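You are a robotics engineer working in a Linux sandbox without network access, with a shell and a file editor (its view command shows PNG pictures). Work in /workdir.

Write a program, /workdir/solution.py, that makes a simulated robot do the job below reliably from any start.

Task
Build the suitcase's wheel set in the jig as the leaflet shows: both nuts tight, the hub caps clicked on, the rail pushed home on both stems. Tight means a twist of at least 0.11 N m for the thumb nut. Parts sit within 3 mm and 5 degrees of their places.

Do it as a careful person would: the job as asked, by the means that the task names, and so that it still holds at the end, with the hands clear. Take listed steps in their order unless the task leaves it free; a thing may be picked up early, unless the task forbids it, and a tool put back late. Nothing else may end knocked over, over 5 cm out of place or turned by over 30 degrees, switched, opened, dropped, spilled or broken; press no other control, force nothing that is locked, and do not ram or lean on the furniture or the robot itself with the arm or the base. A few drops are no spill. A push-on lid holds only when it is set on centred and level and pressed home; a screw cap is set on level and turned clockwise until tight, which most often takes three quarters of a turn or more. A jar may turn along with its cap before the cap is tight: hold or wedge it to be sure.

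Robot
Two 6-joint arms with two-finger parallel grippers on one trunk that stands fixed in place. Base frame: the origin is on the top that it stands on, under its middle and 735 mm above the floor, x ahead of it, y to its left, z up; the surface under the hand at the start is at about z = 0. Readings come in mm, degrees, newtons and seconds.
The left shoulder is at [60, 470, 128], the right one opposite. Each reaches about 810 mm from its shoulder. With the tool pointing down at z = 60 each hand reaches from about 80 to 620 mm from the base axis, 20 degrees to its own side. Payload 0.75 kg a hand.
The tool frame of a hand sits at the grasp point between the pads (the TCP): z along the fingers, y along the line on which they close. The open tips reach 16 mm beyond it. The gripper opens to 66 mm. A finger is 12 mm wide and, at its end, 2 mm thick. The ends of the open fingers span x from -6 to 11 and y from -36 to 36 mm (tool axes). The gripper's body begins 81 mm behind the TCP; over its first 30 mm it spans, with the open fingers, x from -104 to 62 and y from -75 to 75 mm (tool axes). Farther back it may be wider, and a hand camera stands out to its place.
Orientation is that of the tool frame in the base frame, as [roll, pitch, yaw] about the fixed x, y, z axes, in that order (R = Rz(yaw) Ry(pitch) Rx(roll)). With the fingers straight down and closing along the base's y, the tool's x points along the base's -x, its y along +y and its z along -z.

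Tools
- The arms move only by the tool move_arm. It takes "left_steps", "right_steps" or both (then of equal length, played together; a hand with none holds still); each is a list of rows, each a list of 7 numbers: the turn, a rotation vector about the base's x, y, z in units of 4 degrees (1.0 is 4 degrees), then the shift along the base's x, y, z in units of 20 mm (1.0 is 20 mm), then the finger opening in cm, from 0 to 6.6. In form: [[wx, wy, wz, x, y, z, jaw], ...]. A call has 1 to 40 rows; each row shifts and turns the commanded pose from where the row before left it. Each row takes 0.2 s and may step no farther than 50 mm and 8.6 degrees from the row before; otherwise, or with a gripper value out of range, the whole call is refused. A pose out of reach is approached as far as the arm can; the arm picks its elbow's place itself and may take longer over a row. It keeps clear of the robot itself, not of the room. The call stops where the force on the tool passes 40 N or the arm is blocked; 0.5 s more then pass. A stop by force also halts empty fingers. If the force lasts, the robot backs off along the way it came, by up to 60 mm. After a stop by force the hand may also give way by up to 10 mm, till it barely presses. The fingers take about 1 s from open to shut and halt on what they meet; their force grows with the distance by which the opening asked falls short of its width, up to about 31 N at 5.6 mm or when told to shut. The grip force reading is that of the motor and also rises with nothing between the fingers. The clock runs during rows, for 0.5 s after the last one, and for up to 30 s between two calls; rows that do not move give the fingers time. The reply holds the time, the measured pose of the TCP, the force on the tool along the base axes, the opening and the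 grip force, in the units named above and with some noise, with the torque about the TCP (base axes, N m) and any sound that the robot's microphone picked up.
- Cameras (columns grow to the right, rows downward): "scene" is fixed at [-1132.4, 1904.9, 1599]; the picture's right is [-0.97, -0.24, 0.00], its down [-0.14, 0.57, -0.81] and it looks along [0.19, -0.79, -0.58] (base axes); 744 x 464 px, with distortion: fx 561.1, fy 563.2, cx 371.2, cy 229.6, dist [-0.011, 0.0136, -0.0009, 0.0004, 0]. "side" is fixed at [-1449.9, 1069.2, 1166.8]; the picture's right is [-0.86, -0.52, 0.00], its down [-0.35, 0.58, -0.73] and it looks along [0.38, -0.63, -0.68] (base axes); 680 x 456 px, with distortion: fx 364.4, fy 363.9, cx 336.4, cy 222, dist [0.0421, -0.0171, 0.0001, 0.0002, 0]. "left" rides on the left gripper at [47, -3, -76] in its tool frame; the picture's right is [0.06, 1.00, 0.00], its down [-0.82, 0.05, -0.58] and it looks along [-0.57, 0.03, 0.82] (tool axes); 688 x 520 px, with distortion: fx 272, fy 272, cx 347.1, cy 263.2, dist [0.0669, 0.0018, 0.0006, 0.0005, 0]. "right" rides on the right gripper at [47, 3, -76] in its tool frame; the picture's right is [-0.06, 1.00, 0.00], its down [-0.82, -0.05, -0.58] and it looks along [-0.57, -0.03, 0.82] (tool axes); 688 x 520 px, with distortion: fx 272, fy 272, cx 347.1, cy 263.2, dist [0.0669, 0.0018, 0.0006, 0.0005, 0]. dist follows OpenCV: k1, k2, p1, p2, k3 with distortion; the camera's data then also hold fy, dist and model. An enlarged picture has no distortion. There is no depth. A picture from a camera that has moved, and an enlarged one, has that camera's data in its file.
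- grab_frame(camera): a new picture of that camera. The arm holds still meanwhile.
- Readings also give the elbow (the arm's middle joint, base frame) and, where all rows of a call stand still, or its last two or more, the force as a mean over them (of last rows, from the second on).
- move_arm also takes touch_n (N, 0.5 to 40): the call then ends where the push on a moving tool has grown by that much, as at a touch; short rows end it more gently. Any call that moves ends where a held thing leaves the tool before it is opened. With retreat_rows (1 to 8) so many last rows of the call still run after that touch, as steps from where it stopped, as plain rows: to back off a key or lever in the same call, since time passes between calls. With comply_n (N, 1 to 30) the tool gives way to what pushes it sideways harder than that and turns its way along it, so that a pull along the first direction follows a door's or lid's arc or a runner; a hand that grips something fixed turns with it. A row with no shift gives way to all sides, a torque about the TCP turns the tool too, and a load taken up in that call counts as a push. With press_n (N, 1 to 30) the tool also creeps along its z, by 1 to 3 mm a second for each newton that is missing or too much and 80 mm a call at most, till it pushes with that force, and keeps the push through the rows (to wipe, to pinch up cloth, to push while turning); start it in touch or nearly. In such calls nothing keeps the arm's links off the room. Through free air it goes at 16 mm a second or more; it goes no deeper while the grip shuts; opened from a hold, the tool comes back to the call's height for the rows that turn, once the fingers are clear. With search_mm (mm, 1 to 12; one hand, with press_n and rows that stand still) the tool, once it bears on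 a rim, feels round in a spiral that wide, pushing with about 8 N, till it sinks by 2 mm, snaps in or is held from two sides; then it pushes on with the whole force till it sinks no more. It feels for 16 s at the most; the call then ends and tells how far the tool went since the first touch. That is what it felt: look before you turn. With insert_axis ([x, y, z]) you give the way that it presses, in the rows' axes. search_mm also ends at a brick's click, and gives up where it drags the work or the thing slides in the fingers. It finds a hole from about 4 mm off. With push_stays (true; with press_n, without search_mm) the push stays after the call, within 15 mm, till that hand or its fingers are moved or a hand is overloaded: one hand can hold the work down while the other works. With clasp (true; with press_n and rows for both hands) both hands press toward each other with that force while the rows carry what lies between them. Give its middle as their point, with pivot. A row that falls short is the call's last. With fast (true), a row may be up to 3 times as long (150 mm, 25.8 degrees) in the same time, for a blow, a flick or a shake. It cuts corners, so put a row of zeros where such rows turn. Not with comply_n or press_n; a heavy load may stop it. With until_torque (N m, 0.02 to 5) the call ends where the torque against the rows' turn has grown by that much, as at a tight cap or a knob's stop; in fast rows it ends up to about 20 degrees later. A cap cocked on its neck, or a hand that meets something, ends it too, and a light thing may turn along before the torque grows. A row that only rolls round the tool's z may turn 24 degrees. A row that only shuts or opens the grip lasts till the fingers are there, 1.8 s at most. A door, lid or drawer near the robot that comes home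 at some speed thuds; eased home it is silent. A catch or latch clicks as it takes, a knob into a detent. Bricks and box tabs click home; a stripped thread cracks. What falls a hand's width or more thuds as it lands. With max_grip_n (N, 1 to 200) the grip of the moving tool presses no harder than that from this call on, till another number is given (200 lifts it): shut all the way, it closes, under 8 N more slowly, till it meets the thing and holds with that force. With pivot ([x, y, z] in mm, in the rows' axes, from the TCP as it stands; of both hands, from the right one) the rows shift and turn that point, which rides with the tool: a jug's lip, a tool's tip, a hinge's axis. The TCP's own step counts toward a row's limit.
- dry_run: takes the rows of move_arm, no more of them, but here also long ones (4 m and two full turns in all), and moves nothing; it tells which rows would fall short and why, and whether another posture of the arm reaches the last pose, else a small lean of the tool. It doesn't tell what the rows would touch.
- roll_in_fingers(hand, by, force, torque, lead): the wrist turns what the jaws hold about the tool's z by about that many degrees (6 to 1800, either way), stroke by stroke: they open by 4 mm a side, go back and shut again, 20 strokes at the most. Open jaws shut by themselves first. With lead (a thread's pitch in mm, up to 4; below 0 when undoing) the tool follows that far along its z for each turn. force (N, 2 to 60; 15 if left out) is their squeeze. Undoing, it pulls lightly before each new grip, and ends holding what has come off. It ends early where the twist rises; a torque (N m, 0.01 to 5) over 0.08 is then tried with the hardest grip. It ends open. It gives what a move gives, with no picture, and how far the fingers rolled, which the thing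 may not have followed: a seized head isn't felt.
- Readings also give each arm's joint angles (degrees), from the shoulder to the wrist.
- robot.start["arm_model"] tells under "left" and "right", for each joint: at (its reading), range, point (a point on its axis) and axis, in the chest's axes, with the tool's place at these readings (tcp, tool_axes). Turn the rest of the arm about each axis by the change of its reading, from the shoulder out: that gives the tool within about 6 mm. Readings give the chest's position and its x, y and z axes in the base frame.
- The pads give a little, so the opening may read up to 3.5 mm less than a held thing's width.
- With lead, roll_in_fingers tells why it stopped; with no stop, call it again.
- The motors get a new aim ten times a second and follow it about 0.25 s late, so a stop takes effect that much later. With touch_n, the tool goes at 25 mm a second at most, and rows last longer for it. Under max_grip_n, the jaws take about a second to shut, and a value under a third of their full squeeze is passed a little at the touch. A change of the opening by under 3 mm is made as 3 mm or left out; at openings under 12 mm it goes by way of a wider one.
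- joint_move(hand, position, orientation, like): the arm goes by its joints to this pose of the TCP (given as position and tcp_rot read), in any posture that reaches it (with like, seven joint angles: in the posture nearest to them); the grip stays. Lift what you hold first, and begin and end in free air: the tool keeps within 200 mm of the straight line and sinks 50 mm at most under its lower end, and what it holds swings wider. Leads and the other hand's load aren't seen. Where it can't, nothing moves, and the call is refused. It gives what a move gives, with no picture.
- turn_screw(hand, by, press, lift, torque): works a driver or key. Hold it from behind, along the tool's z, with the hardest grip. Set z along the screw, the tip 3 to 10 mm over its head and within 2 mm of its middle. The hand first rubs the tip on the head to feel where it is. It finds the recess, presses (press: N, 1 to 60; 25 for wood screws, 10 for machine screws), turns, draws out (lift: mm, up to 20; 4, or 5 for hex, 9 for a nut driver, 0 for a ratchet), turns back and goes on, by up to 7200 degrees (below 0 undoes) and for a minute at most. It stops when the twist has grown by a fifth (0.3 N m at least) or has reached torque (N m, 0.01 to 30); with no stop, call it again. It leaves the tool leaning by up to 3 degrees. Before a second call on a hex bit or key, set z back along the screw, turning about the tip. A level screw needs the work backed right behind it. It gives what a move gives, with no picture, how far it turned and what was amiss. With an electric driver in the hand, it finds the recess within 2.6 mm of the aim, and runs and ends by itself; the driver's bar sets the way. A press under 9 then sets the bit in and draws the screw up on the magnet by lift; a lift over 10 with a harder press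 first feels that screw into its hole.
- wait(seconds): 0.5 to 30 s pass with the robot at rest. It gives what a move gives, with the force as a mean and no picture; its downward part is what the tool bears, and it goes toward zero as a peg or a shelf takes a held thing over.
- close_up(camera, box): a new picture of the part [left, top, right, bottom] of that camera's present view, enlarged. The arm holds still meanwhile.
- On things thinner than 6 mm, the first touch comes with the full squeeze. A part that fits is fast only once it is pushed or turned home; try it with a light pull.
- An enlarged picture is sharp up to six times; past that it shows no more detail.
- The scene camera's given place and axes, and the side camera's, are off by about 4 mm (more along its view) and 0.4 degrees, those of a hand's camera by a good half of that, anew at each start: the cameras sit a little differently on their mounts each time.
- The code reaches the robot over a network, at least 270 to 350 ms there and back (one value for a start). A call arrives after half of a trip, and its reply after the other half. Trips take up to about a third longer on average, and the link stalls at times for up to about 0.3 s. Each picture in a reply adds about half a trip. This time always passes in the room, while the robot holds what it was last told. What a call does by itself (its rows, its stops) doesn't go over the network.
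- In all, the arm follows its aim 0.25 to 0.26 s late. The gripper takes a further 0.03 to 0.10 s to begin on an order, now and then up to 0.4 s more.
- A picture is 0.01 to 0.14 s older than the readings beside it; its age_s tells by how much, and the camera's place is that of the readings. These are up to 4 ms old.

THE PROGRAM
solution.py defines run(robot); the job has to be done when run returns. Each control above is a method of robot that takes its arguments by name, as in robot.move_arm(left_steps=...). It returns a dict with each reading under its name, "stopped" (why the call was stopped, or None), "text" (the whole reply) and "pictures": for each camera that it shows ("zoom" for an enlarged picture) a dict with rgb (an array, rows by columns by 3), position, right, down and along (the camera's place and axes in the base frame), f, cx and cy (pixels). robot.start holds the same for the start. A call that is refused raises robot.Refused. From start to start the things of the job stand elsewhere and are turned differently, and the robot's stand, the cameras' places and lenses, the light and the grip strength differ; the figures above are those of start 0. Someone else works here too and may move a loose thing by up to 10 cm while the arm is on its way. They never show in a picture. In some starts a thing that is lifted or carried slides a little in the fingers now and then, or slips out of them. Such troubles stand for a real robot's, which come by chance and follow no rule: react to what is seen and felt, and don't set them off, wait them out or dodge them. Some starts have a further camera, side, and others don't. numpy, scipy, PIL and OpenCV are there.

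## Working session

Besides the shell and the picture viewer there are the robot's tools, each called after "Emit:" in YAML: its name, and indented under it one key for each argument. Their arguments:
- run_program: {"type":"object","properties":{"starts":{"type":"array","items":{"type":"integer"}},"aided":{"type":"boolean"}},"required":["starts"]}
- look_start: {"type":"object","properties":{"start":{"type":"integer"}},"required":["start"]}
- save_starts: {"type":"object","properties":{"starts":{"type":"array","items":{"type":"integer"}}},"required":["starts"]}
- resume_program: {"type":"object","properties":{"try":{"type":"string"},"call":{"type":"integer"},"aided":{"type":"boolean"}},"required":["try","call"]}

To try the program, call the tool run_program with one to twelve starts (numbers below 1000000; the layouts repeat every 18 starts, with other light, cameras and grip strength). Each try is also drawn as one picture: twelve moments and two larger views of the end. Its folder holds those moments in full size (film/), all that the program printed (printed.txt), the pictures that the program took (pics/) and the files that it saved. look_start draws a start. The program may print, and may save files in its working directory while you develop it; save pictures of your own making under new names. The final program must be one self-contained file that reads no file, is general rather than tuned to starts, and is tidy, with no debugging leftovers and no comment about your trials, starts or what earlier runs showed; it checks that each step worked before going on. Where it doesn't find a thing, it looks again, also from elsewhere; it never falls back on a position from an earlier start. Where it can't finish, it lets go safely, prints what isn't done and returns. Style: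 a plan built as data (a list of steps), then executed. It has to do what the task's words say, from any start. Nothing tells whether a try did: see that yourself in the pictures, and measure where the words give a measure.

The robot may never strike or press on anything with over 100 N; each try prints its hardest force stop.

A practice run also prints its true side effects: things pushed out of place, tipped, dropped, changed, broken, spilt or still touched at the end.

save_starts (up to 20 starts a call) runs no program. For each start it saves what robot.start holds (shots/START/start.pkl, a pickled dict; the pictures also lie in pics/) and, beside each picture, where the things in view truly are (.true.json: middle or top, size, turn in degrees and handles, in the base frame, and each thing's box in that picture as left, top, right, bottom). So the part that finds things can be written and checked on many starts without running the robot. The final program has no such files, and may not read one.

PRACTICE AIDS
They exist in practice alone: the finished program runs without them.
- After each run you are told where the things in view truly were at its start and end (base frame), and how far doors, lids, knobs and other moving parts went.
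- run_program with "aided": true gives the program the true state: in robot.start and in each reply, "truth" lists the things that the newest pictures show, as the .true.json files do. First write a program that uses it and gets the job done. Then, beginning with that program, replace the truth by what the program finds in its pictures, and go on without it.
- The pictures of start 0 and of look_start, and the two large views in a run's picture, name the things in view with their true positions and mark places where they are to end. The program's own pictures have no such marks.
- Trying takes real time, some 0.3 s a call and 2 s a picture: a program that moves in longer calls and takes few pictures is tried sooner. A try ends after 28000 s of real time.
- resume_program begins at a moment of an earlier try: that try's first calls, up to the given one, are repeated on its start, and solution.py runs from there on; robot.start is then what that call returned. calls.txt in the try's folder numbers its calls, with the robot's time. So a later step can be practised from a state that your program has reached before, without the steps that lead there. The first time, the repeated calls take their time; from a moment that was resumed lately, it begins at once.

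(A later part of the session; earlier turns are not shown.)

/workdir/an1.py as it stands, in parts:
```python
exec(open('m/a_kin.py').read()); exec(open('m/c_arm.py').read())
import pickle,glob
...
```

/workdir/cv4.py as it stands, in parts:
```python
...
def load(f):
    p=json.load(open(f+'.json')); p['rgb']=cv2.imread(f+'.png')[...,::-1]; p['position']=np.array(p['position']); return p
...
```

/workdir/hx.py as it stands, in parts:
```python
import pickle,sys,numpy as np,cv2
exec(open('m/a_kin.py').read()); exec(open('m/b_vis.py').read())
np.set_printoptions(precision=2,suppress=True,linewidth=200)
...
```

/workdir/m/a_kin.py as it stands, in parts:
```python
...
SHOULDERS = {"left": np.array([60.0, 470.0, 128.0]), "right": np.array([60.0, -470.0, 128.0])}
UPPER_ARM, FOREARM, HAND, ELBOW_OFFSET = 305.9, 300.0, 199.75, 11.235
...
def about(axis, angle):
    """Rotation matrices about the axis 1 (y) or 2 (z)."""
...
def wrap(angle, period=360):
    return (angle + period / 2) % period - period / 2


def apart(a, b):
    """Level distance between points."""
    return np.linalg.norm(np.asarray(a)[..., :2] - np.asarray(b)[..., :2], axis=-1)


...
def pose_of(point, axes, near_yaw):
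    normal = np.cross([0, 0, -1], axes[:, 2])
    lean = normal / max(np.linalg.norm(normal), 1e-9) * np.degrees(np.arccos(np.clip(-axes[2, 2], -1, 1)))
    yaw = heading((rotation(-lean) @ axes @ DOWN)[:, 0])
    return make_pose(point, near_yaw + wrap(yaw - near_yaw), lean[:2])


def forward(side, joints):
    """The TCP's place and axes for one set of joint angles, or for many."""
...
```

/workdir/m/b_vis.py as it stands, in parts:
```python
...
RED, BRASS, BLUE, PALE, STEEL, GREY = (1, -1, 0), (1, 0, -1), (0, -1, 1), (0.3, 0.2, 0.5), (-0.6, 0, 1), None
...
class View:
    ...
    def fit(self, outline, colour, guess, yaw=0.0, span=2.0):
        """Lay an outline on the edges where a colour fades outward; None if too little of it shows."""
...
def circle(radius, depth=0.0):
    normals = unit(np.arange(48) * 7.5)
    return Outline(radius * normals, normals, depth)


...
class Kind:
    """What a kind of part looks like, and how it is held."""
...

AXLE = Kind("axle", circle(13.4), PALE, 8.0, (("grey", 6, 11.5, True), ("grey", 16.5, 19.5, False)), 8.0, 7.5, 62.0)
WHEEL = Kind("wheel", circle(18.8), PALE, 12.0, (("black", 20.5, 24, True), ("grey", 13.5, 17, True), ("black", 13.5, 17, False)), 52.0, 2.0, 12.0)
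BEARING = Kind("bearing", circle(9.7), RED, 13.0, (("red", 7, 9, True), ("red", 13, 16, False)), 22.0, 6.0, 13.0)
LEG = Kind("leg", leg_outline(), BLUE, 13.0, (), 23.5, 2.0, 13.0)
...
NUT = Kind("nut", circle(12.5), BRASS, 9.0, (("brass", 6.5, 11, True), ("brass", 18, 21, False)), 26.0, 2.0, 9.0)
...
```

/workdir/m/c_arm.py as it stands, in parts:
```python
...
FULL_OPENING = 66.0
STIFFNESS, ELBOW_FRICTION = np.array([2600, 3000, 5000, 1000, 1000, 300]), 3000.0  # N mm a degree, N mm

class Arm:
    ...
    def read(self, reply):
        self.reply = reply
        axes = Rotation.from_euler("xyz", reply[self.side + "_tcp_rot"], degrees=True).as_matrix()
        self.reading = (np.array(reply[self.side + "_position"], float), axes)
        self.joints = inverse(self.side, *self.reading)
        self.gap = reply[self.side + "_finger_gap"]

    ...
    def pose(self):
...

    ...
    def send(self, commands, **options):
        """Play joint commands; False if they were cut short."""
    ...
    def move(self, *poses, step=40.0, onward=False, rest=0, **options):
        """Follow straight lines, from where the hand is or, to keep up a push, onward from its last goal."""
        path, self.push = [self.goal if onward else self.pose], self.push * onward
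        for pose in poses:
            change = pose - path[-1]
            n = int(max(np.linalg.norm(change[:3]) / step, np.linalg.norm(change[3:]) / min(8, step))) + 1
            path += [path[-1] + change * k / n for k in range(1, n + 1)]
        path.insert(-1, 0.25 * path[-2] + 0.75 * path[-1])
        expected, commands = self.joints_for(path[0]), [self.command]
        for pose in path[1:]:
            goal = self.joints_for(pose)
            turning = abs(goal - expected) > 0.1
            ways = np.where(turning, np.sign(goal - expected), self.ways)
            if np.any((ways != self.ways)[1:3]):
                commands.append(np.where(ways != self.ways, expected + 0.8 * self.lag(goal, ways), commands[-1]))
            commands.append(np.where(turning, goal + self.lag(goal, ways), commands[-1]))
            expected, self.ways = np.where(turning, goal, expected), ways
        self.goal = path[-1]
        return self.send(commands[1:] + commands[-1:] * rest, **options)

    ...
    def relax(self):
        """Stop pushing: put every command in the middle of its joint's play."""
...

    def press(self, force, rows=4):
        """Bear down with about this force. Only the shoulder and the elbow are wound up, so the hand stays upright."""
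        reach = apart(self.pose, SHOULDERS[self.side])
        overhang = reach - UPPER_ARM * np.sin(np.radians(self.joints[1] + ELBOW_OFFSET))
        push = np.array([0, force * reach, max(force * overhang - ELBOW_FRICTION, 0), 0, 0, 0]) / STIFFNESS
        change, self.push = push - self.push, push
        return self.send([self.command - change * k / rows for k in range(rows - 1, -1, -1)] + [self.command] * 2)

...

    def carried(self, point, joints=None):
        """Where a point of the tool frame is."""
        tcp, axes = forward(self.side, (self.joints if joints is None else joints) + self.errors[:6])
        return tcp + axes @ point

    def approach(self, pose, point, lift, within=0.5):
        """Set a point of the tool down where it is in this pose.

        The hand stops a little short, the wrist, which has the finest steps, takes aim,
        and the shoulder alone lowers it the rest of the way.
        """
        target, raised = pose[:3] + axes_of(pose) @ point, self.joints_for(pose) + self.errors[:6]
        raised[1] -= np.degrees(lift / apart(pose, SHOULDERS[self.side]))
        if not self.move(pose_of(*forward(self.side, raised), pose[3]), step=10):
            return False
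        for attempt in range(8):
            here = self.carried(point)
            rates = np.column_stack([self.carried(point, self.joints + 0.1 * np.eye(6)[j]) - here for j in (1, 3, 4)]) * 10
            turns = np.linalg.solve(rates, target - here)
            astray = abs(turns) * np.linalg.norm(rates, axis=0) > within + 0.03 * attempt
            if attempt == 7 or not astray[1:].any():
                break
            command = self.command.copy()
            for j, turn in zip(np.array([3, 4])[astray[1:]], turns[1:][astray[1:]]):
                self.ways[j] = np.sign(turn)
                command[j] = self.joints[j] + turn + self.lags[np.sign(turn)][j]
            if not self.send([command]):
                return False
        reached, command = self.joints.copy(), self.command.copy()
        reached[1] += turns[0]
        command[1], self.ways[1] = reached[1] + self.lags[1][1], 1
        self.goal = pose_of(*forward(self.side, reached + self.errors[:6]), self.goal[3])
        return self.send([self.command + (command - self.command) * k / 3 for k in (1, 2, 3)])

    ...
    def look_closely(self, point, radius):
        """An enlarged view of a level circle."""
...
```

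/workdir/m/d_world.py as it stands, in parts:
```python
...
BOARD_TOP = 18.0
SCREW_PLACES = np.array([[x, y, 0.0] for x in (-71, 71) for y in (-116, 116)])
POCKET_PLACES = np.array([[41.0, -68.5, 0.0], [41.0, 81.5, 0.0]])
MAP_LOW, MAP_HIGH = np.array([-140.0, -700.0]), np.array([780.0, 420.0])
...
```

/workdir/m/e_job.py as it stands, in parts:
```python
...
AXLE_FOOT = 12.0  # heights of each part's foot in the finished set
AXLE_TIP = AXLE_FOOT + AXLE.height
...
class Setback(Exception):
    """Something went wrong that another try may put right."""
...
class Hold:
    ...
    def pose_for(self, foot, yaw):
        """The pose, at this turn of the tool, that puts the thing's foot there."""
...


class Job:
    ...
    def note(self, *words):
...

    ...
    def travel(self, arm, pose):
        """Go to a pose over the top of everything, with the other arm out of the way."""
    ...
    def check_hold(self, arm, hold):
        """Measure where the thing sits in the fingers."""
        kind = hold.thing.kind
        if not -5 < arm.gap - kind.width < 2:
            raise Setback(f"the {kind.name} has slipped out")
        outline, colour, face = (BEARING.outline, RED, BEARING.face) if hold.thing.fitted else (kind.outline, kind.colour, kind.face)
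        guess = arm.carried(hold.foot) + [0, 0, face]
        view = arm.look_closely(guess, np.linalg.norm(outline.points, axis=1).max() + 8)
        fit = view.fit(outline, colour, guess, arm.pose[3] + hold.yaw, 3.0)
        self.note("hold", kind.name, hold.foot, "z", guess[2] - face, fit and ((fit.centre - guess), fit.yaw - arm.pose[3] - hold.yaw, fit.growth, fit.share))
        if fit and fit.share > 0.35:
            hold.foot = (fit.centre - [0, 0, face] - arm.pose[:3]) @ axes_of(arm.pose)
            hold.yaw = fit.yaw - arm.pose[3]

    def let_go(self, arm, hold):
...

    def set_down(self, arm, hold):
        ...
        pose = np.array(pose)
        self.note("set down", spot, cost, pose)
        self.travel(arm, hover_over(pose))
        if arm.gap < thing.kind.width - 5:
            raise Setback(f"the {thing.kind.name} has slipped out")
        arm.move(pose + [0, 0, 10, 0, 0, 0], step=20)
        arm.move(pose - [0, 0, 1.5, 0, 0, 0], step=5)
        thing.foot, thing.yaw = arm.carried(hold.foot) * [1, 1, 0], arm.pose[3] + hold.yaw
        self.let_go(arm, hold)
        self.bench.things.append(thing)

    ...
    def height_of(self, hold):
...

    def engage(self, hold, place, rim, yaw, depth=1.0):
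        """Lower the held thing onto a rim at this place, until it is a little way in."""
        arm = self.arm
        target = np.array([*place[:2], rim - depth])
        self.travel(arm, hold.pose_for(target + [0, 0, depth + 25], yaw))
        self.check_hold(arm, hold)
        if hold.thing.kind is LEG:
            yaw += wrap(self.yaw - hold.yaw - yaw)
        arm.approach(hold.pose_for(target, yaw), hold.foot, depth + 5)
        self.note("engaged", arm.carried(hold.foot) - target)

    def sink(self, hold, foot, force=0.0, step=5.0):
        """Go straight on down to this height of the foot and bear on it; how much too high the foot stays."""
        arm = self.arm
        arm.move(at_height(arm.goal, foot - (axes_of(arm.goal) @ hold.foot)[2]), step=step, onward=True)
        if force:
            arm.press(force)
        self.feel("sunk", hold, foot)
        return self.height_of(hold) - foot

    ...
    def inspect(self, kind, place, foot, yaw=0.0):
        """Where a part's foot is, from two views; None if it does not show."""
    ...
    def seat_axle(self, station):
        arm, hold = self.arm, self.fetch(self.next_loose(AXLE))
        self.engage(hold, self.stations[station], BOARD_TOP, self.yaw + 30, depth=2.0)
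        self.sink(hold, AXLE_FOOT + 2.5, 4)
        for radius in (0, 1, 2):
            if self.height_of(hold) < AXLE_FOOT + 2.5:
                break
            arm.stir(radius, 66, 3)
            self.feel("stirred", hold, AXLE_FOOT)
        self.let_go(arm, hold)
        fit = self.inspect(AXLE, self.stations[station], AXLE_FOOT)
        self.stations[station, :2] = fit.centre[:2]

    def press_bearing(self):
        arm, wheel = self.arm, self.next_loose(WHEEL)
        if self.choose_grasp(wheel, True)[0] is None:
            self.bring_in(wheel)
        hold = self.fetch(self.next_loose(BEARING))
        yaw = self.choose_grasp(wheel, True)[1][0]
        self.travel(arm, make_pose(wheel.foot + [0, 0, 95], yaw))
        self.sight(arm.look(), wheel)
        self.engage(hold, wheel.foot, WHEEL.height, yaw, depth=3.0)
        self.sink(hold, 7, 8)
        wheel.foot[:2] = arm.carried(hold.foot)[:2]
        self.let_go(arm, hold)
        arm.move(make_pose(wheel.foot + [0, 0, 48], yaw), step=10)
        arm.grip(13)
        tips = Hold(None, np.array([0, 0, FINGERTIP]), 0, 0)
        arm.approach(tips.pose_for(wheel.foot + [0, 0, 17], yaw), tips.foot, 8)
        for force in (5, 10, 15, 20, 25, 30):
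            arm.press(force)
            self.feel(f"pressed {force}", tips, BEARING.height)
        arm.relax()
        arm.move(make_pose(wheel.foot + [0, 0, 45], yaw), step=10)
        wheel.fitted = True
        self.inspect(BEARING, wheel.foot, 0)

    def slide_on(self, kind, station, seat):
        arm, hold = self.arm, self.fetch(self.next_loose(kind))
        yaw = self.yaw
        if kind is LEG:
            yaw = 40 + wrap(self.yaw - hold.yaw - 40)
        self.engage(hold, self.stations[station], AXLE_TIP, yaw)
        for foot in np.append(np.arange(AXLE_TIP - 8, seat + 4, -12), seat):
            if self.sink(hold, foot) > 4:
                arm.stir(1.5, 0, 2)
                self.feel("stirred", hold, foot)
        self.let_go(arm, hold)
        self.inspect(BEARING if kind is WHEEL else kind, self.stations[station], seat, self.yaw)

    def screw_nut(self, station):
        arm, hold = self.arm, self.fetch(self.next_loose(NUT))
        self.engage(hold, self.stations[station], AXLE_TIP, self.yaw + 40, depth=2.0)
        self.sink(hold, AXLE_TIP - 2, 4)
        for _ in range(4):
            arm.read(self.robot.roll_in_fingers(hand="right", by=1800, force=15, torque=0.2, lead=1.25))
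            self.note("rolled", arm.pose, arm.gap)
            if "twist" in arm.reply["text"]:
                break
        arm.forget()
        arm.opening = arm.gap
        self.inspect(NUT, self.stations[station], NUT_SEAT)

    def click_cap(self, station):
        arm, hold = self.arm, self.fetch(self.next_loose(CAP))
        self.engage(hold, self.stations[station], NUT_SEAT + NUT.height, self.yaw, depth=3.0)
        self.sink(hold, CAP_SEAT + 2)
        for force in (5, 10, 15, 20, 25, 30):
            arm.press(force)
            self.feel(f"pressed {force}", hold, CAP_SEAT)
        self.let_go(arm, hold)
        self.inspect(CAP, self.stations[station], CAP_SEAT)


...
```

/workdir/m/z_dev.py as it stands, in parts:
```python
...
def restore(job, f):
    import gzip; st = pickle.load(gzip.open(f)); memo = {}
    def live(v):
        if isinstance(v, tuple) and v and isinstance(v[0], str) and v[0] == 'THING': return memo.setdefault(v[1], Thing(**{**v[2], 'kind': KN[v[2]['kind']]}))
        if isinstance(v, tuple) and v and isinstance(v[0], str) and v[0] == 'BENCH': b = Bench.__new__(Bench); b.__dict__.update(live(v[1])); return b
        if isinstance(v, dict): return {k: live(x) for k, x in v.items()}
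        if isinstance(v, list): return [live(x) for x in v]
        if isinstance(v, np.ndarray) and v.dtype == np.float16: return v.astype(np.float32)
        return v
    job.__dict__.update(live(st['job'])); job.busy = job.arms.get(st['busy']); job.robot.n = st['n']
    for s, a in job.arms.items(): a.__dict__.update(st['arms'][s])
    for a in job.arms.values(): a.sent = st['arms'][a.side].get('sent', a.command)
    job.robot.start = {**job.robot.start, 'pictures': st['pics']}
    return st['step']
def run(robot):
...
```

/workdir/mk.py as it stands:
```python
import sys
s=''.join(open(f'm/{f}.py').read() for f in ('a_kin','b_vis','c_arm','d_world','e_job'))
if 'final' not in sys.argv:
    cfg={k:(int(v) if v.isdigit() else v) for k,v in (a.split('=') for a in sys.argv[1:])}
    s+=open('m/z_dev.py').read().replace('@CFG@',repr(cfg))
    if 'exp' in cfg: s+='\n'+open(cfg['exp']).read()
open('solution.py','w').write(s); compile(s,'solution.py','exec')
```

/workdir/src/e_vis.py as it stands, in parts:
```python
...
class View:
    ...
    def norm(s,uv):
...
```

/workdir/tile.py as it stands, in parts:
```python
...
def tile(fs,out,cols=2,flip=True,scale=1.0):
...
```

```bash
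cd /workdir; python - <<'E'
s=open('m/b_vis.py').read()
s=s.replace('AXLE = Kind("axle", circle(13.4), PALE,','AXLE = Kind("axle", circle(13.4), GREY,').replace("8.0, 7.5, 62.0)","8.0, 9.0, 62.0)")
open('m/b_vis.py','w').write(s)
s=open('m/d_world.py').read()
s=s.replace("[[41.0, -68.5, 0.0], [41.0, 81.5, 0.0]]","[[40.4, -68.7, 0.0], [40.4, 81.3, 0.0]]")
open('m/d_world.py','w').write(s)

s=open('m/c_arm.py').read()
s=s.replace("path, self.push = [self.goal if onward else self.pose], self.push * onward","path, self.push = [self.goal if onward else self.pose], np.zeros(6)")
a=s.index('    def press(self'); b=s.index('    def carried(self')
s=s[:a]+'''    def press(self, force=0.0, dip=0.0):
        """Bear down with about this force, or dip by this much if nothing is in the way.

        Only the shoulder and the elbow are wound up, so a blocked hand stays upright and in its place.
        """
        reach = apart(self.pose, SHOULDERS[self.side])
        overhang = reach - UPPER_ARM * np.sin(np.radians(self.joints[1] + ELBOW_OFFSET))
        push = np.array([0, force * reach / SHOULDER_STIFFNESS + np.degrees(dip / reach),
                         max(force * overhang - ELBOW_FRICTION, 0) / ELBOW_STIFFNESS, 0, 0, 0])
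        change, self.push = push - self.push, push
        return self.send([self.command - change * share for share in (0.75, 0.5, 0.25, 0, 0, 0)])

    def stir(self, radius, laps=3):
        """Swing the tool's tip out and back in a spiral, with the wrist."""
        phases = np.linspace(0, 1, 12 * laps + 1)
        swing = np.degrees(radius / HAND) * np.sin(np.pi * phases) ** 0.5
        turns = np.zeros((len(phases), 6))
        turns[:, 3], turns[:, 4] = swing * np.cos(2 * np.pi * laps * phases), swing * np.sin(2 * np.pi * laps * phases)
        return self.send(self.command + turns)

'''+s[b:]
s=s.replace("STIFFNESS, ELBOW_FRICTION = np.array([2600, 3000, 5000, 1000, 1000, 300]), 3000.0  # N mm a degree, N mm","SHOULDER_STIFFNESS, ELBOW_STIFFNESS, ELBOW_FRICTION = 3000.0, 5000.0, 3000.0  # N mm a degree, and N mm")
s=s.replace("if not self.move(pose_of(*forward(self.side, raised), pose[3]), step=10):","if not self.move(pose_of(*forward(self.side, raised), pose[3]), step=10, rest=1):")
s=s.replace('''                self.ways[j] = np.sign(turn)
                command[j] = self.joints[j] + turn + self.lags[np.sign(turn)][j]
            if not self.send([command]):''','''                way = self.ways[j] = np.sign(turn)
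                command[j] = way * max(way * (self.joints[j] + turn + self.lags[way][j]), way * command[j] + 0.15)
            if not self.send([command] * 2):''')
open('m/c_arm.py','w').write(s)

s=open('m/e_job.py').read()
s=s.replace('''        guess = arm.carried(hold.foot) + [0, 0, face]
        view = arm.look_closely(guess, np.linalg.norm(outline.points, axis=1).max() + 8)
''','''        view = arm.look_closely(arm.carried(hold.foot) + [0, 0, face], np.linalg.norm(outline.points, axis=1).max() + 8)
        guess = arm.carried(hold.foot) + [0, 0, face]
''')
a=s.index('    def engage(self'); b=s.index('    def sink(self')
s=s[:a]+'''    def engage(self, hold, place, rim, yaws, stir=0.0):
        """Set the held thing on a rim at this place, trying each turn of the tool, until it goes a little way in."""
        arm, target = self.arm, np.array([*place[:2], rim - 0.5])
        for yaw in yaws:
            self.travel(arm, hold.pose_for(target + [0, 0, 22], yaw))
            self.check_hold(arm, hold)
            if hold.thing.kind is LEG:
                yaw += wrap(self.yaw - hold.yaw - yaw)
            arm.approach(hold.pose_for(target, yaw), hold.foot, 5)
            self.note("engaged", arm.carried(hold.foot) - target)
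            arm.press(dip=5)
            self.note("dipped", arm.carried(hold.foot) - target)
            if stir and self.height_of(hold) > rim - 2.5:
                arm.stir(stir)
                self.note("stirred", arm.carried(hold.foot) - target)
            if self.height_of(hold) < rim - 2.5:
                return
            arm.relax()
            arm.move(arm.pose + [0, 0, 20, 0, 0, 0], step=5)
        raise Setback(f"the {hold.thing.kind.name} does not go in")

'''+s[b:]
a=s.index('        self.engage(hold, self.stations[station], BOARD_TOP'); b=s.index('        self.let_go(arm, hold)\n        fit = self.inspect(AXLE')
s=s[:a]+'''        self.engage(hold, self.stations[station], BOARD_TOP, self.yaw + np.array([0, 20, 40, 10, 30, 50, 0, 20, 40]), stir=3)
        self.sink(hold, AXLE_FOOT, 4)
'''+s[b:]
s=s.replace("self.engage(hold, wheel.foot, WHEEL.height, yaw, depth=3.0)","self.engage(hold, wheel.foot, WHEEL.height, [yaw] * 3)")
s=s.replace("self.engage(hold, self.stations[station], AXLE_TIP, yaw)","self.engage(hold, self.stations[station], AXLE_TIP, [yaw] * 4)")
s=s.replace("arm.stir(1.5, 0, 2)","arm.stir(2, 2)")
s=s.replace('''        self.engage(hold, self.stations[station], AXLE_TIP, self.yaw + 40, depth=2.0)
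        self.sink(hold, AXLE_TIP - 2, 4)
''','''        self.engage(hold, self.stations[station], AXLE_TIP + 3, [self.yaw + 40] * 3)
        self.sink(hold, AXLE_TIP - 2, 4)
''')
s=s.replace("NUT_SEAT + NUT.height, self.yaw, depth=3.0)","NUT_SEAT + NUT.height, [self.yaw] * 3)")
s=s.replace('''        self.inspect(BEARING if kind is WHEEL else kind, self.stations[station], seat, self.yaw)
''','''        fit = self.inspect(BEARING if kind is WHEEL else kind, self.stations[station], seat, self.yaw)
        self.stations[station, :2] = fit.centre[:2]
''')
open('m/e_job.py','w').write(s)
s=open('m/z_dev.py').read()
s=s.replace("    return st['step']","    if st['step'] == 1: job.stations = job.middle * [1, 1, 0] + POCKET_PLACES @ about(2, job.yaw).T\n    return st['step']")
open('m/z_dev.py','w').write(s)
E
python mk.py resume=runs/014_start0/state1.pkl.gz last=9
```

```text
(no output)
```

Emit:
resume_program:
  try: "014_start0"
  call: 81
  aided: true

```text
start 0: the program ran to its end; ended at 658 s after 322 calls; force stops 1, the hardest at 43 N; side effects: wheel leg0 is still touched; picture: runs/018_start0/film.png
truly, at the start (base frame, mm): wheel axle middle [218.0, -242.0, 31.0], turned -92.0 degrees; wheel bearing middle [515.0, 189.0, 7.0], turned -99.0 degrees; suitcase wheel middle [609.0, 58.0, 6.0], turned 13.0 degrees; wheel bearing middle [273.0, 148.0, 7.0], turned -6.0 degrees; suitcase wheel middle [147.0, -38.0, 6.0], turned -86.0 degrees; castor leg middle [363.0, 32.0, 7.0], turned -95.0 degrees; wheel washer middle [428.0, -366.0, 20.0], turned -103.0 degrees; wheel axle middle [541.0, -476.0, 31.0], turned 143.0 degrees; wheel bearing middle [455.0, -194.0, 7.0], turned 115.0 degrees; suitcase wheel middle [227.0, 38.0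, 6.0], turned 140.0 degrees; suitcase wheel middle [467.0, -89.0, 6.0], turned -60.0 degrees; castor leg middle [127.0, 65.0, 7.0], turned 6.0 degrees; wheel washer middle [414.0, -426.0, 20.0], turned -103.0 degrees; castor rail middle [110.0, -256.0, 22.0], turned 77.0 degrees; thumb nut middle [302.0, -342.0, 5.0], turned 116.0 degrees; hub cap middle [467.0, -493.0, 6.0], turned 48.0 degrees
truly, at the end (base frame, mm): wheel axle middle [375.0, -244.0, 43.0], turned -150.0 degrees; wheel bearing middle [515.0, 189.0, 7.0], turned -99.0 degrees; suitcase wheel middle [609.0, 58.0, 6.0], turned 13.0 degrees; wheel bearing middle [273.0, 148.0, 7.0], turned -6.0 degrees; suitcase wheel middle [375.0, -244.0, 26.0], turned -166.0 degrees; castor leg middle [345.0, -101.0, 97.0], turned -89.0 degrees; wheel bearing middle [374.0, -244.0, 29.0], turned 79.0 degrees; suitcase wheel middle [376.0, -93.0, 26.0], turned 67.0 degrees; suitcase wheel middle [467.0, -89.0, 6.0], turned -60.0 degrees; castor leg middle [342.0, -251.0, 41.0], turned -90.0 degrees; castor rail middle [110.0, -256.0, 22.0], turned 77.0 degrees; hub cap middle [467.0, -493.0, 6.0], turned 48.0 degrees; thumb nut middle [464.0, -250.0, 5.0], turned 112.0 degrees; hub cap middle [279.0, -466.0, 6.0], turned -3.0 degrees; wheel set leaflet middle [619.0, -203.0, 133.0], turned -90.0 degrees; fan stand middle [330.0, 495.0, 91.0], turned -90.0 degrees
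FAILED 8 leg 2 Setback('the leg does not go in')
```

```bash
cd /workdir; grep -v -E "dry_run|grasp [a-z]+ right|gap " runs/018_start0/log.txt | cut -c1-170 | head -120
```

```text
== 1 axle 1 in its pocket (call 81, t 0, cpu 0)
84 sight axle [ 211.04 -241.42 0. ] 0.78 0.30 0.88
89 at grasp [-1.17 0.05 0.63 -0.59 0.48 0.15]
    truth axle[217,-241,31]z[0.0,62.0]t0
91 hold axle [-0.6 -0. 25.55] z -0.29 ([0.04 0.06 0. ] -0.00 -0.01 0.54)
    truth axle[375,-246,68]z[37.0,99.0]t0
94 hold axle [-0.68 0. 25.55] z 38.11 ([0.03 0.11 0. ] -0.00 -0.02 0.48)
97 engaged [-0.78 -0.27 -0.21]
98 dipped [-0.79 -0.25 -4.36]
100 sunk 12.00 excess 0.47 off [ 0.14 0.6 -0.13 0.19 0.13] e [ 0.03 0.32 0.19 0.1 -0.36 -0.13] [ 0. -0. 18.] 6.80
    truth axle[375,-244,43]z[12.0,74.0]t0
105 view axle ([0.29 0.45 0. ] -0.00 0.09 0.88)
    truth axle[375,-244,43]z[12.0,74.0]t0 nut[464,-250,5]z[0.0,9.0]t0
107 view axle ([0.04 0.19 0. ] 0.00 0.10 1.00)
107 inspect axle [-0.02 0.34 0.79]
== 2 axle 2 in its pocket (call 108, t 213, cpu 1)
111 sight axle [ 533.32 -477.96 0. ] 0.17 0.53 0.88
114 at grasp [ 0.11 0.13 1.2 -0.03 -0.06 -0.39]
    truth axle[541,-476,31]z[0.0,62.0]t0 cap[467,-493,6]z[0.0,13.0]t0
116 hold axle [ 0.52 -0. 26.18] z 0.01 ([0.25 0.02 0. ] -0.00 0.17 0.54)
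    truth axle[373,-93,70]z[39.0,101.0]t0
119 hold axle [ 0.27 0.03 26.18] z 36.71 ([-0.1 0.06 0. ] -0.00 0.06 0.50)
121 engaged [-0.13 0.24 -1.49]
122 dipped [ 0.47 -0.4 -3.69]
124 sunk 12.00 excess 1.64 off [ 0.36 -1.09 0.09 0.45 0.06] e [-0.02 0.94 -0.38 0.01 0.06 0.33] [-1. -2. 17.] 6.50
    truth axle[375,-94,43]z[12.0,74.0]t0
129 view axle ([-0.26 0.14 0. ] 0.00 0.03 0.88)
    truth axle[375,-94,43]z[12.0,74.0]t0 wheel[467,-89,6]z[0.0,12.0]t0
131 view axle ([0.17 0.01 0. ] 0.00 0.05 1.00)
131 inspect axle [ 0.29 0.02 -1.5 ]
== 3 bearing 1 in its wheel (call 132, t 251, cpu 1)
136 sight bearing [ 448.02 -194.29 0. ] 0.08 -0.29 1.00
144 at grasp [ 0.26 0.83 -1.24 -0.47 0.47 -0.5 ]
    truth bearing[454,-192,7]z[0.0,13.0]t0 nut[464,-250,5]z[0.0,9.0]t0
146 hold bearing [ 1. -0. 20.46] z 0.08 ([0.25 0.25 0. ] -0.00 -0.38 1.00)
150 sight wheel [141.18 -37. 0. ] 0.86 -0.31 0.81
    truth wheel[147,-38,6]z[0.0,12.0]t0 bearing[146,-38,41]z[34.0,47.0]t0
152 hold bearing [ 0.65 0.06 20.47] z 31.92 ([-0.03 0.06 0. ] -0.00 -0.40 1.00)
159 engaged [-0.3 -1.92 -3.6 ]
160 dipped [-1.01 -1.91 -4.16]
162 sunk 7 excess -0.81 off [-0.37 0.33 -0.21 0.07 0.16] e [-0.05 0.98 0.01 0.01 -0.1 -0.06] [-2. -7. 16.] 20.50
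170 pressed 5 13.00 excess 2.07 off [ 0.22 -0.91 -0.11 -0.21 -0.05] e [-0.09 0.48 -0.43 0.16 0.27 -0.45] [-1. -4. 12.] 12.50
171 pressed 10 13.00 excess 1.99 off [ 0.11 -0.9 0.2 -0.3 -0.01] e [-0.1 1.16 -0.36 0.13 0.17 -0.14] [-1. -8. 14.] 12.50
172 pressed 15 13.00 excess 1.90 off [ 0.02 -0.82 0.09 -0.42 -0.1 ] e [-0.16 1.81 -0.05 0.25 0.02 -0.36] [-1. -8. 19.] 12.50
173 pressed 20 13.00 excess 1.70 off [ 0.02 -0.82 -0.11 -0.43 -0.11] e [-0.16 2.52 0.21 0.26 0.04 -0.57] [-0. -3. 27.] 12.50
174 pressed 25 13.00 excess 1.31 off [-0.19 -0.6 -0.1 -0.41 -0.01] e [-0.15 3.19 0.48 0.15 0.09 -0.5 ] [-1. -5. 29.] 12.50
175 pressed 30 13.00 excess 1.02 off [-0.39 -0.7 0. -0.5 0.02] e [-0.17 3.86 0.78 0.14 0.01 -0.41] [-2. -8. 34.] 12.20
    truth wheel[152,-39,6]z[0.0,12.0]t0 bearing[152,-39,10]z[1.0,20.0]t11
180 view bearing ([ 5.63 -1.86 0. ] -0.00 -0.03 0.38)
    truth wheel[152,-39,6]z[0.0,12.0]t0 bearing[152,-39,10]z[1.0,20.0]t11 leg[127,65,7]z[0.0,13.0]t0
182 view bearing ([ 5.4 -2.47 0. ] 0.00 -0.34 1.00)
182 inspect bearing [ 5.29 -2.59 1.42]
== 4 lower wheel 1 (call 183, t 326, cpu 2)
187 sight wheel [145.77 -38.5 0. ] 5.17 -0.36 1.00
191 at grasp [ 0.09 -0.41 -0.96 0.34 0.18 -0.24]
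    truth wheel[152,-39,6]z[0.0,12.0]t0 bearing[151,-40,10]z[1.0,20.0]t11
193 hold wheel [-1.35 0. 15.97] z -0.01 ([-0.01 -0.07 0. ] 0.00 0.13 0.31)
    truth axle[375,-244,43]z[12.0,74.0]t0 wheel[374,-244,98]z[92.0,104.0]t1 bearing[374,-244,102]z[93.0,111.0]t11
196 hold wheel [-1.35 0. 15.97] z 94.20 ([-0.17 -0.22 0. ] 0.00 0.04 0.33)
198 engaged [-0.33 -0.36 -1.39]
199 dipped [-1.28 -1.08 -7.59]
200 sunk 66.00 excess -1.07 off [ 0.34 -0.17 0.02 -0.1 0.07] e [-0.09 -0.36 0.04 0.09 -0.21 -0.24] [-1. 0. 4.] 50.20
201 sunk 54.00 excess -1.30 off [ 0.18 -0.42 -0.04 -0.12 0.15] e [-0.06 -0.4 0.03 0.06 -0.25 -0.27] [1. 0. 2.] 50.20
202 sunk 42.00 excess 0.54 off [ 0.41 -0.49 -0. -0.05 0.02] e [-0.04 -0.18 0.11 0.08 -0.41 -0.21] [-1. -0. 5.] 50.20
203 sunk 30.00 excess -2.00 off [ 0.27 -0.89 -0.08 -0.19 0.09] e [-0.04 -0.36 -0.04 0.16 -0.12 -0.34] [ 1. -0. 3.] 50.20
204 sunk 20.00 excess 2.03 off [ 0.27 -0.67 -0.32 -0.14 -0.13] e [-0.12 0.06 0.12 0.27 -0.56 -0.71] [-2. -2. 16.] 50.20
    truth axle[375,-244,43]z[12.0,74.0]t0 wheel[376,-244,26]z[20.0,32.0]t0 bearing[375,-244,31]z[24.0,39.0]t4
209 view bearing ([ 2.01 -0.47 0. ] -0.00 -0.02 0.83)
    truth axle[375,-244,43]z[12.0,74.0]t0 wheel[376,-244,26]z[20.0,32.0]t0 bearing[375,-244,31]z[24.0,39.0]t4 nut[464,-250,5]z[0.0,9.0]t0
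211 view bearing ([ 0.38 -0.49 0. ] -0.00 -0.11 0.92)
211 inspect bearing [ 0. -0.32 4.78]
== 5 bearing 2 in its wheel (call 212, t 369, cpu 2)
216 sight bearing [453.75 10.5 0. ] 0.88 -0.34 1.00
221 at grasp [ 0.49 0.69 -4.34 -0.14 -0.15 0.01]
    truth bearing[458,11,7]z[0.0,13.0]t0
223 hold bearing [ 2.48 -0. 18.31] z 0.02 ([-0.54 -0.38 0. ] -0.00 -0.47 1.00)
223 set down (192.00 -44.00 0.00) -3.08 [191.77 -45.31 18.37 72.78 13.17 -4.08]
232 sight bearing [192.05 -43.89 0. ] 0.86 -0.43 1.00
237 at grasp [-0.84 -1.16 -3.03 -0.36 0.02 0.4 ]
    truth bearing[197,-44,7]z[0.0,13.0]t0
239 hold bearing [-1.42 -0. 18.78] z 0.00 ([-0.21 -0.25 0. ] 0.00 -0.62 1.00)
243 sight wheel [221.68 37.79 0. ] 0.85 -0.33 0.88
    truth wheel[227,38,6]z[0.0,12.0]t0 bearing[228,36,35]z[29.0,42.0]t1
245 hold bearing [-1.12 0.12 18.78] z 28.71 ([-0.12 0.24 0. ] 0.00 -0.56 0.79)
252 engaged [ 0.38 -0.11 -2.27]
253 dipped [ 0.45 -0.16 -3.54]
255 sunk 7 excess 0.68 off [ 0.55 0.79 0.06 0.09 -0.26] e [-0.21 1.21 0.21 0.06 -0.25 -0.16] [-1. -1. 21.] 20.10
263 pressed 5 13.00 excess 4.94 off [ 1.32 0.11 -0.03 0.4 -0.23] e [-0.18 1.1 -0.13 0.01 0.22 -0.21] [-2. -5. 13.] 13.30
264 pressed 10 13.00 excess -1.10 off [ 1.23 -0.37 0.06 0.03 -0.1 ] e [-0.17 1.4 -0.24 -0. 0.52 -0.11] [-1. -0. 15.] 13.30
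265 pressed 15 13.00 excess -1.60 off [ 1.24 -0.27 -0.04 0.02 -0.1 ] e [-0.17 2.23 0.04 0. 0.57 -0.22] [-1. -5. 19.] 13.30
266 pressed 20 13.00 excess -1.56 off [ 1.51 -0.47 -0.02 -0.16 -0.03] e [-0.13 2.99 0.57 -0.01 0.25 -0.16] [-3. -8. 26.] 13.30
267 pressed 25 13.00 excess -1.56 off [ 1.51 -0.47 -0.02 -0.16 -0.03] e [-0.13 3.89 0.86 -0.01 0.25 -0.16] [-2. -6. 34.] 13.30
  #268 move_arm: stopped in row 3 (right hand): the force on the tool passed its limit at 43 N (the readings are from after the stop); the commanded pose is now the measu
268 pressed 30 13.00 excess -1.41 off [0. 0. 0. 0. 0.] e [0. 0. 0. 0. 0. 0.] [ 3. 10. 6.] 13.30
    truth wheel[228,40,6]z[0.0,12.0]t0 bearing[228,39,7]z[0.0,13.0]t0
273 view bearing ([-0.11 -0.03 0. ] 0.00 -0.58 1.00)
    truth wheel[228,40,6]z[0.0,12.0]t0 bearing[228,39,7]z[0.0,13.0]t0
275 view bearing ([0.41 0.82 0. ] 0.00 -0.60 1.00)
275 inspect bearing [ 0.46 1.06 -2.49]
== 6 lower wheel 2 (call 276, t 462, cpu 3)
281 sight wheel [222.91 39.76 0. ] 0.78 -0.36 1.00
284 at grasp [-1.11 -0.75 -3.02 -0.07 -0.26 -0.05]
    truth wheel[227,39,6]z[0.0,12.0]t0 bearing[227,39,7]z[0.0,13.0]t0
286 hold wheel [-1.69 -0. 14.52] z 0.08 ([-0.69 -1.65 0. ] 0.00 -0.67 1.00)
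    truth wheel[378,-95,98]z[91.0,104.0]t1 bearing[378,-95,98]z[92.0,105.0]t1
289 hold wheel [ 0.09 0.15 14.53] z 93.51 ([-0.01 0.01 0. ] 0.00 -0.67 1.00)
293 engaged [ 0.43 -0.67 -4.03]
294 dipped [-0.37 -1.23 -8.72]
295 sunk 66.00 excess -2.94 off [ 1.18 -0.16 -0.07 -0.3 0.04] e [ 0.04 -0.62 0.21 -0.01 -0.25 -0.04] [2. 3. 3.] 50.90
296 sunk 54.00 excess -0.98 off [ 0.88 -0.57 -0.03 -0.32 -0.07] e [ 0.01 -0.38 0.18 0.09 -0.41 -0.05] [1. 1. 3.] 50.90
297 sunk 42.00 excess -1.79 off [ 0.68 -0.75 -0.2 -0.33 0.01] e [ 0.02 -0.44 0.11 0.03 -0.34 -0.17] [0. 1. 3.] 50.90
298 sunk 30.00 excess -3.00 off [-0.09 -0.46 -0.17 -0.45 0.09] e [-0.07 -0.58 0.12 0.03 -0.34 -0.22] [-2. -1. 2.] 50.90
299 sunk 20.00 excess 1.65 off [-0.62 -0.36 -0.2 -0.26 -0.03] e [-0.12 -0.03 0.15 0. -0.67 -0.27] [-0. -0. 11.] 50.90
    truth axle[375,-94,43]z[12.0,74.0]t0 wheel[376,-94,26]z[20.0,32.0]t0 bearing[376,-94,27]z[20.0,33.0]t0
304 view bearing ([0.23 0.04 0. ] -0.00 -0.43 0.83)
    truth axle[375,-94,43]z[12.0,74.0]t0 wheel[376,-94,26]z[20.0,32.0]t0 bearing[376,-94,27]z[20.0,33.0]t0 wheel[467,-89,6]z[0.0,12.0]t0
306 view bearing ([0.56 0.26 0. ] -0.00 -0.45 0.92)
306 inspect bearing [ 0.64 0.12 -1. ]
== 7 leg 1 (call 307, t 508, cpu 3)
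311 sight leg [112.68 96.61 0. ] 0.84 -0.09 0.90
```

```bash
cd /workdir; sed -n '/== 7/,$p' runs/018_start0/log.txt | grep -v -E "dry_run|gap " | cut -c1-170 | head -60; ls runs/018_start0/pics | grep zoom.png | tr '\n' ' '
```

```text
== 7 leg 1 (call 307, t 508, cpu 3)
308 grasp leg right 0.04 [109.68 0. 0. ]
311 sight leg [112.68 96.61 0. ] 0.84 -0.09 0.90
318 at grasp [-0.15 -0.39 0.54 -0.05 0.47 0.08]
    truth leg[126,65,7]z[0.0,13.0]t0
320 hold leg [-0.65 -0. 16.2 ] z -0.04 ([-0.69 0.5 0. ] 1.34 -0.35 0.54)
    truth axle[375,-244,43]z[12.0,74.0]t0 wheel[376,-244,26]z[20.0,32.0]t0 leg[344,-251,98]z[91.0,104.0]t0
323 hold leg [-1.35 0.49 16.2 ] z 94.68 ([-0.09 -0.07 0. ] -0.07 -0.38 0.63)
326 engaged [ 0.18 0.1 -0.16]
327 dipped [-0.57 -0.3 -6.36]
328 sunk 66.00 excess -0.22 off [ 0.88 0.7 -0.05 -0.02 0.19] e [ 0.03 -0.48 0.39 0.01 -0.49 0.08] [2. 0. 3.] 22.40
329 sunk 54.00 excess -0.48 off [ 0.42 -0.17 -0.13 -0.04 0.06] e [ 0.05 -0.31 0.09 0.1 -0.27 -0.01] [1. 1. 3.] 22.40
330 sunk 42.00 excess 0.56 off [ 0.66 -0.04 -0.09 0.05 -0.04] e [ 0.06 -0.19 0.13 0.08 -0.31 0.07] [0. 1. 4.] 22.40
331 sunk 33.00 excess 7.29 off [ 0.52 0.2 -0.11 0.19 -0.32] e [-0.01 0.74 0.4 0.14 -1.1 -0.05] [-6. -2. 18.] 22.40
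332 stirred 33.00 excess 6.04 off [ 0.86 0.66 -0.12 0.34 -0.6 ] e [-0.06 0.7 0.17 0.2 -0.52 -0.14] [-5. -4. 17.] 22.40
    truth axle[375,-244,43]z[12.0,74.0]t0 wheel[375,-244,26]z[20.0,32.0]t0 leg[342,-251,41]z[31.0,50.0]t4
337 view leg ([-0.49 0.11 0. ] 0.35 0.22 0.69)
    truth axle[375,-244,43]z[12.0,74.0]t0 wheel[375,-244,26]z[20.0,32.0]t0 leg[342,-251,41]z[31.0,50.0]t4 nut[464,-250,5]z[0.0,9.0]t0
339 view leg ([-0.46 0.02 0. ] 0.27 0.30 0.65)
339 inspect leg [-0.47 0.07 -0.02]
== 8 leg 2 (call 340, t 562, cpu 3)
340 grasp leg right 0.45 [9.71 8. 9.71]
343 sight leg [390.75 35.05 0. ] 0.95 0.02 0.96
348 at grasp [-0.56 0.25 -1.53 0.16 0.24 0.16]
    truth leg[363,31,7]z[0.0,13.0]t0
350 hold leg [ 0.71 0. 16.63] z 0.13 ([-0.57 -0.26 0. ] -2.06 -0.13 0.83)
350 set down (252.00 16.00 0.00) -3.54 [251.49 15.16 16.58 68.44 7.31 -2.89]
356 grasp leg right 0.00 [66.13 0. 0. ]
358 sight leg [249.17 17.98 0. ] 1.97 0.01 0.96
363 at grasp [ 0.34 -1.04 -3.16 -0.06 -0.23 -0.13]
    truth leg[242,-12,7]z[0.0,13.0]t0
365 hold leg [-0.83 0. 14.69] z 0.14 ([-0.15 0.45 0. ] -2.40 -0.23 0.62)
    truth leg[344,-100,97]z[91.0,104.0]t0 wheel[376,-94,26]z[20.0,32.0]t0
368 hold leg [-1.19 0.32 14.69] z 92.09 ([-0.27 -0.61 0. ] -0.69 -0.17 0.69)
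371 engaged [1.05 0.23 2.06]
372 dipped [1.16 0.33 1.96]
    truth leg[346,-100,100]z[93.0,106.0]t0 wheel[376,-94,26]z[20.0,32.0]t0
376 hold leg [-0.76 -0.19 14.69] z 94.49 ([0.04 0.12 0. ] 0.17 -0.19 0.67)
380 engaged [0.58 0.5 2.12]
381 dipped [0.45 0.4 2.04]
    truth leg[344,-100,99]z[92.0,106.0]t1 wheel[376,-94,26]z[20.0,32.0]t0
385 hold leg [-0.84 -0.09 14.69] z 93.96 ([ 0.23 -0.02 0. ] 0.07 -0.14 0.69)
390 engaged [1.27 0.24 1.88]
391 dipped [1.17 0.23 1.78]
    truth leg[346,-101,100]z[93.0,107.0]t1 wheel[376,-94,26]z[20.0,32.0]t0
395 hold leg [-1.05 -0.17 14.69] z 95.42 ([-0.18 -0.02 0. ] -0.03 -0.16 0.69)
400 engaged [0.9 0.27 2.02]
401 dipped [0.8 0.28 1.92]
FAILED Traceback (most recent call last):
  File "solution.py", line 1284, in run
    job.attempt(action, arguments) if hasattr(job, 'attempt') else action(job, *arguments)
                                                                   ~~~~~~^^^^^^^^^^^^^^^^^
  File "solution.py", line 1163, in slide_on
    self.engage(hold, self.stations[station], AXLE_TIP, [yaw] * 4)
    ~~~~~~~~~~~^^^^^^^^^^^^^^^^^^^^^^^^^^^^^^^^^^^^^^^^^^^^^^^^^^^
  File "solution.py", line 1087, in engage
    raise Setback(f"the {hold.thing.kind.name} does not go in")
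<run_path>.Setback: the leg does not go in

116_zoom.png 120_zoom.png 132_zoom.png 134_zoom.png 144_zoom.png 148_zoom.png 159_zoom.png 161_zoom.png 177_zoom.png 184_zoom.png 215_zoom.png 217_zoom.png 229_zoom.png 232_zoom.png 246_zoom.png 248_zoom.png 261_zoom.png 278_zoom.png 285_zoom.png 314_zoom.png 316_zoom.png 328_zoom.png 331_zoom.png 347_zoom.png 349_zoom.png 364_zoom.png 367_zoom.png 382_zoom.png 384_zoom.png 396_zoom.png 411_zoom.png 415_zoom.png 423_zoom.png 432_zoom.png 443_zoom.png 
```

```bash
cd /workdir; rm -f v/a.png; python -c "
from tile import tile
tile(['runs/018_start0/pics/%s_zoom.png'%n for n in [215,229,246,314,364,367,382,415,443]],'v/a.png',3,scale=0.6)"
```

```text
(no output)
```

View /workdir/v/a.png

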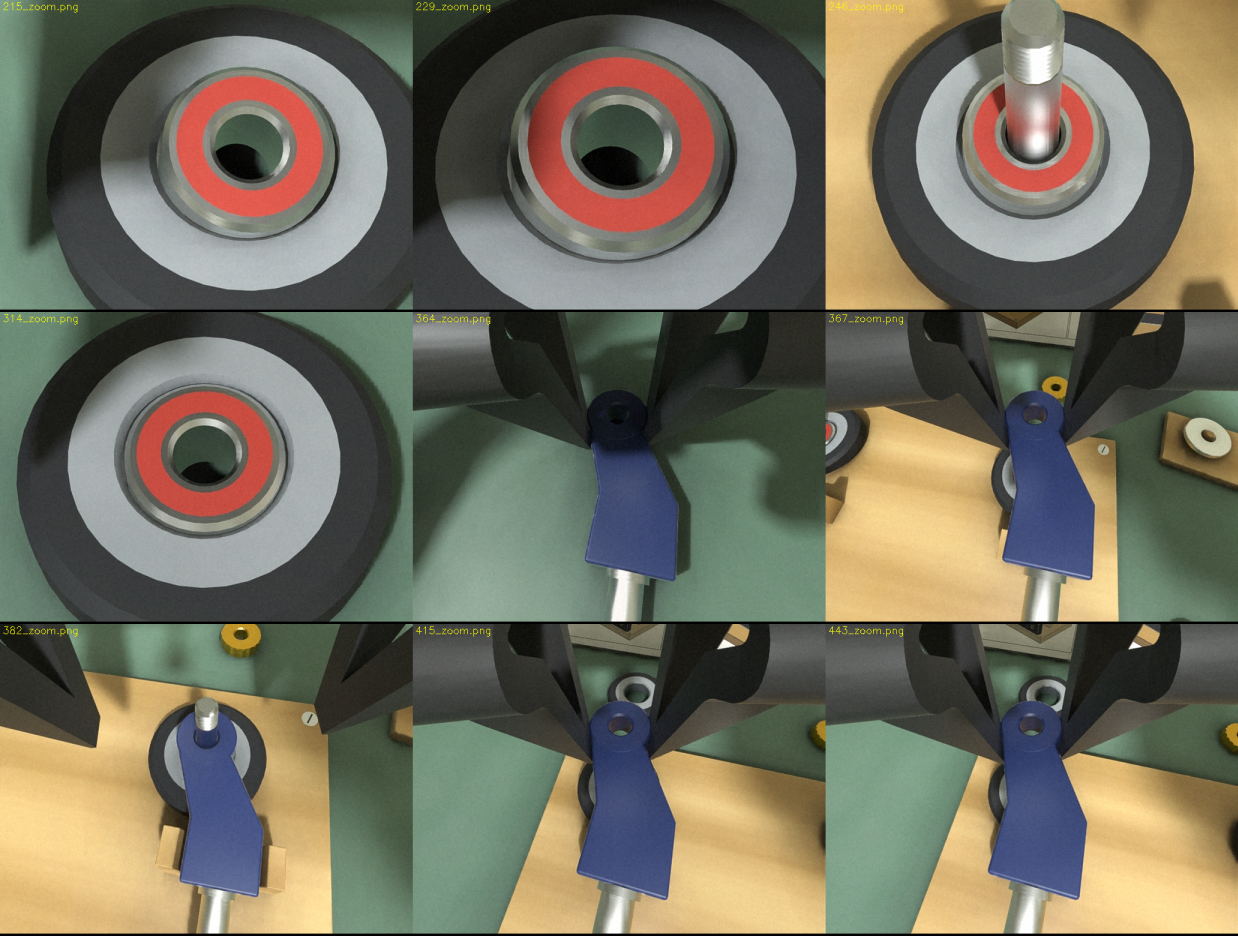

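```bash
cd /workdir; sed -n 1,25p cv2_.py; python - <<'E'
import pickle
L=pickle.load(open('runs/010_start0/log.pkl','rb')); print(type(L),len(L)); 
e=L[0] if isinstance(L,list) else L
print({k:(type(v).__name__, (list(v)[:12] if isinstance(v,dict) else getattr(v,'shape',None))) for k,v in e.items()} if isinstance(e,dict) else [type(x) for x in e])
E
cat runs/014_start0/pics/046_right.json | head -c 900; ls -la runs/010_start0/*.pkl; cat x/s1.py | head -30
```

```text
import sys,pickle,glob,time
for f in ('a_kin','b_vis','c_arm'): exec(open(f'm/{f}.py').read())
np.set_printoptions(precision=2,suppress=True,linewidth=200)
class Rb: start=pickle.load(open('shots/0/start.pkl','rb'))
for f in sorted(glob.glob('runs/010_*/log.pkl')):
  L=[e for e in pickle.load(open(f,'rb')) if e['pic']]; out={}
  for side in ('right','left'):
    a=Arm(Rb,side); t=time.time(); P=[(e['reading'],e['pic']) for e in L if e['side']==side]
    r=a.calibrate(P); print(f[9:-8],side,np.round(r,2),len(a.debug[0]),a.errors,round(time.time()-t))
    out[side]=(a.errors,a.skew,a.cast)
  pickle.dump(out,open(f.replace('log','cal'),'wb'))
<class 'list'> 110
{'side': ('str', None), 'tag': ('str', None), 'goal': ('ndarray', (6,)), 'cmd': ('ndarray', (6,)), 'ways': ('ndarray', (6,)), 'q': ('ndarray', (6,)), 'reading': ('tuple', None), 'pose': ('ndarray', (6,)), 'pic': ('dict', ['position', 'right', 'down', 'along', 'f', 'cx', 'cy', 'fy', 'dist', 'model', 'age_s', 'rgb']), 'text': ('str', None)}
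-rw-r--r-- 1 agent agent      823 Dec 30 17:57 runs/010_start0/cal.pkl
-rw-r--r-- 1 agent agent    20308 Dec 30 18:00 runs/010_start0/det.pkl
-rw-r--r-- 1 agent agent 34504099 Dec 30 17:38 runs/010_start0/log.pkl
import pickle
SV={'right':[(110,-240,230,20,0,0),(230,-390,230,-20,0,0),(370,-430,230,10,0,0),(490,-420,230,-15,0,0),(470,-200,230,25,0,0),(350,-150,230,0,0,0),(220,-110,230,30,0,0),(140,-120,200,60,0,0),
  (260,-120,150,90,15,0),(380,-130,150,120,-10,-15),(420,-240,140,60,0,-20),(400,-340,150,-60,-20,0),(300,-330,160,-100,0,15),(260,-240,140,-30,20,20),(330,-220,260,0,-20,-20),(330,-60,130,10,10,-15),
  (400,-110,120,0,0,0),(400,-280,120,0,0,0),(250,-20,110,60,0,0),(450,-400,110,0,0,0)],
 'left':[(160,150,230,-30,0,0),(290,150,230,0,0,0),(420,150,230,10,0,0),(500,150,230,-25,-10,-15),(440,40,200,-60,-15,-10),(330,20,150,-110,-15,0),(240,0,150,-60,0,15),(260,60,140,30,15,0),(350,80,150,10,0,-20),(200,40,130,-10,-15,-10),
  (300,40,110,-40,0,0),(400,100,120,-40,0,0)]}
def run(robot):
    log=[]; A={s:Arm(robot,s) for s in SV}
    def note(a,tag,goal,pic=None):
        log.append(dict(side=a.side,tag=tag,goal=goal,cmd=a.command.copy(),ways=a.ways.copy(),q=a.joints.copy(),reading=a.reading,pose=a.pose,pic=pic,text=a.reply['text']))
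        if 'reach' in a.reply['text'] or a.reply['stopped']: print(a.side,goal,[l for l in a.reply['text'].split('\n') if 'reach' in l or 'stopp' in l])
    try:
        L,R=A['left'],A['right']
        L.restart(at_height(L.pose,300)); L.move(make_pose((280,380,300)))
        R.restart(R.pose+[0,0,-10,0,0,0])
        for a in (R,L):
            for p in SV[a.side]:
                p=np.array(p,float)
                if not a.reaches(p): print('no reach',p,a.joints_for(p).round()); continue
                a.move(p); f=robot.grab_frame(camera=a.side); note(a,'pic',p,f['pictures'][a.side])
                if p[2]<=120:
                    for dz in (-25,-12,-8):
                        p=p+[0,0,dz,0,0,0]; a.move(p,step=12); note(a,'down',p)
                        for k in range(3): a.move(p,step=12); note(a,f'fine{k}',p)
                    a.move(at_height(p,130)); note(a,'up',at_height(p,130))
            a.move(make_pose((250,-400,250)) if a is R else make_pose((280,380,300)))
        print(list(f.keys()))
    finally:
        pickle.dump(log,open('log.pkl','wb'))cat: runs/014_start0/pics/046_right.json: No such file or directory
```

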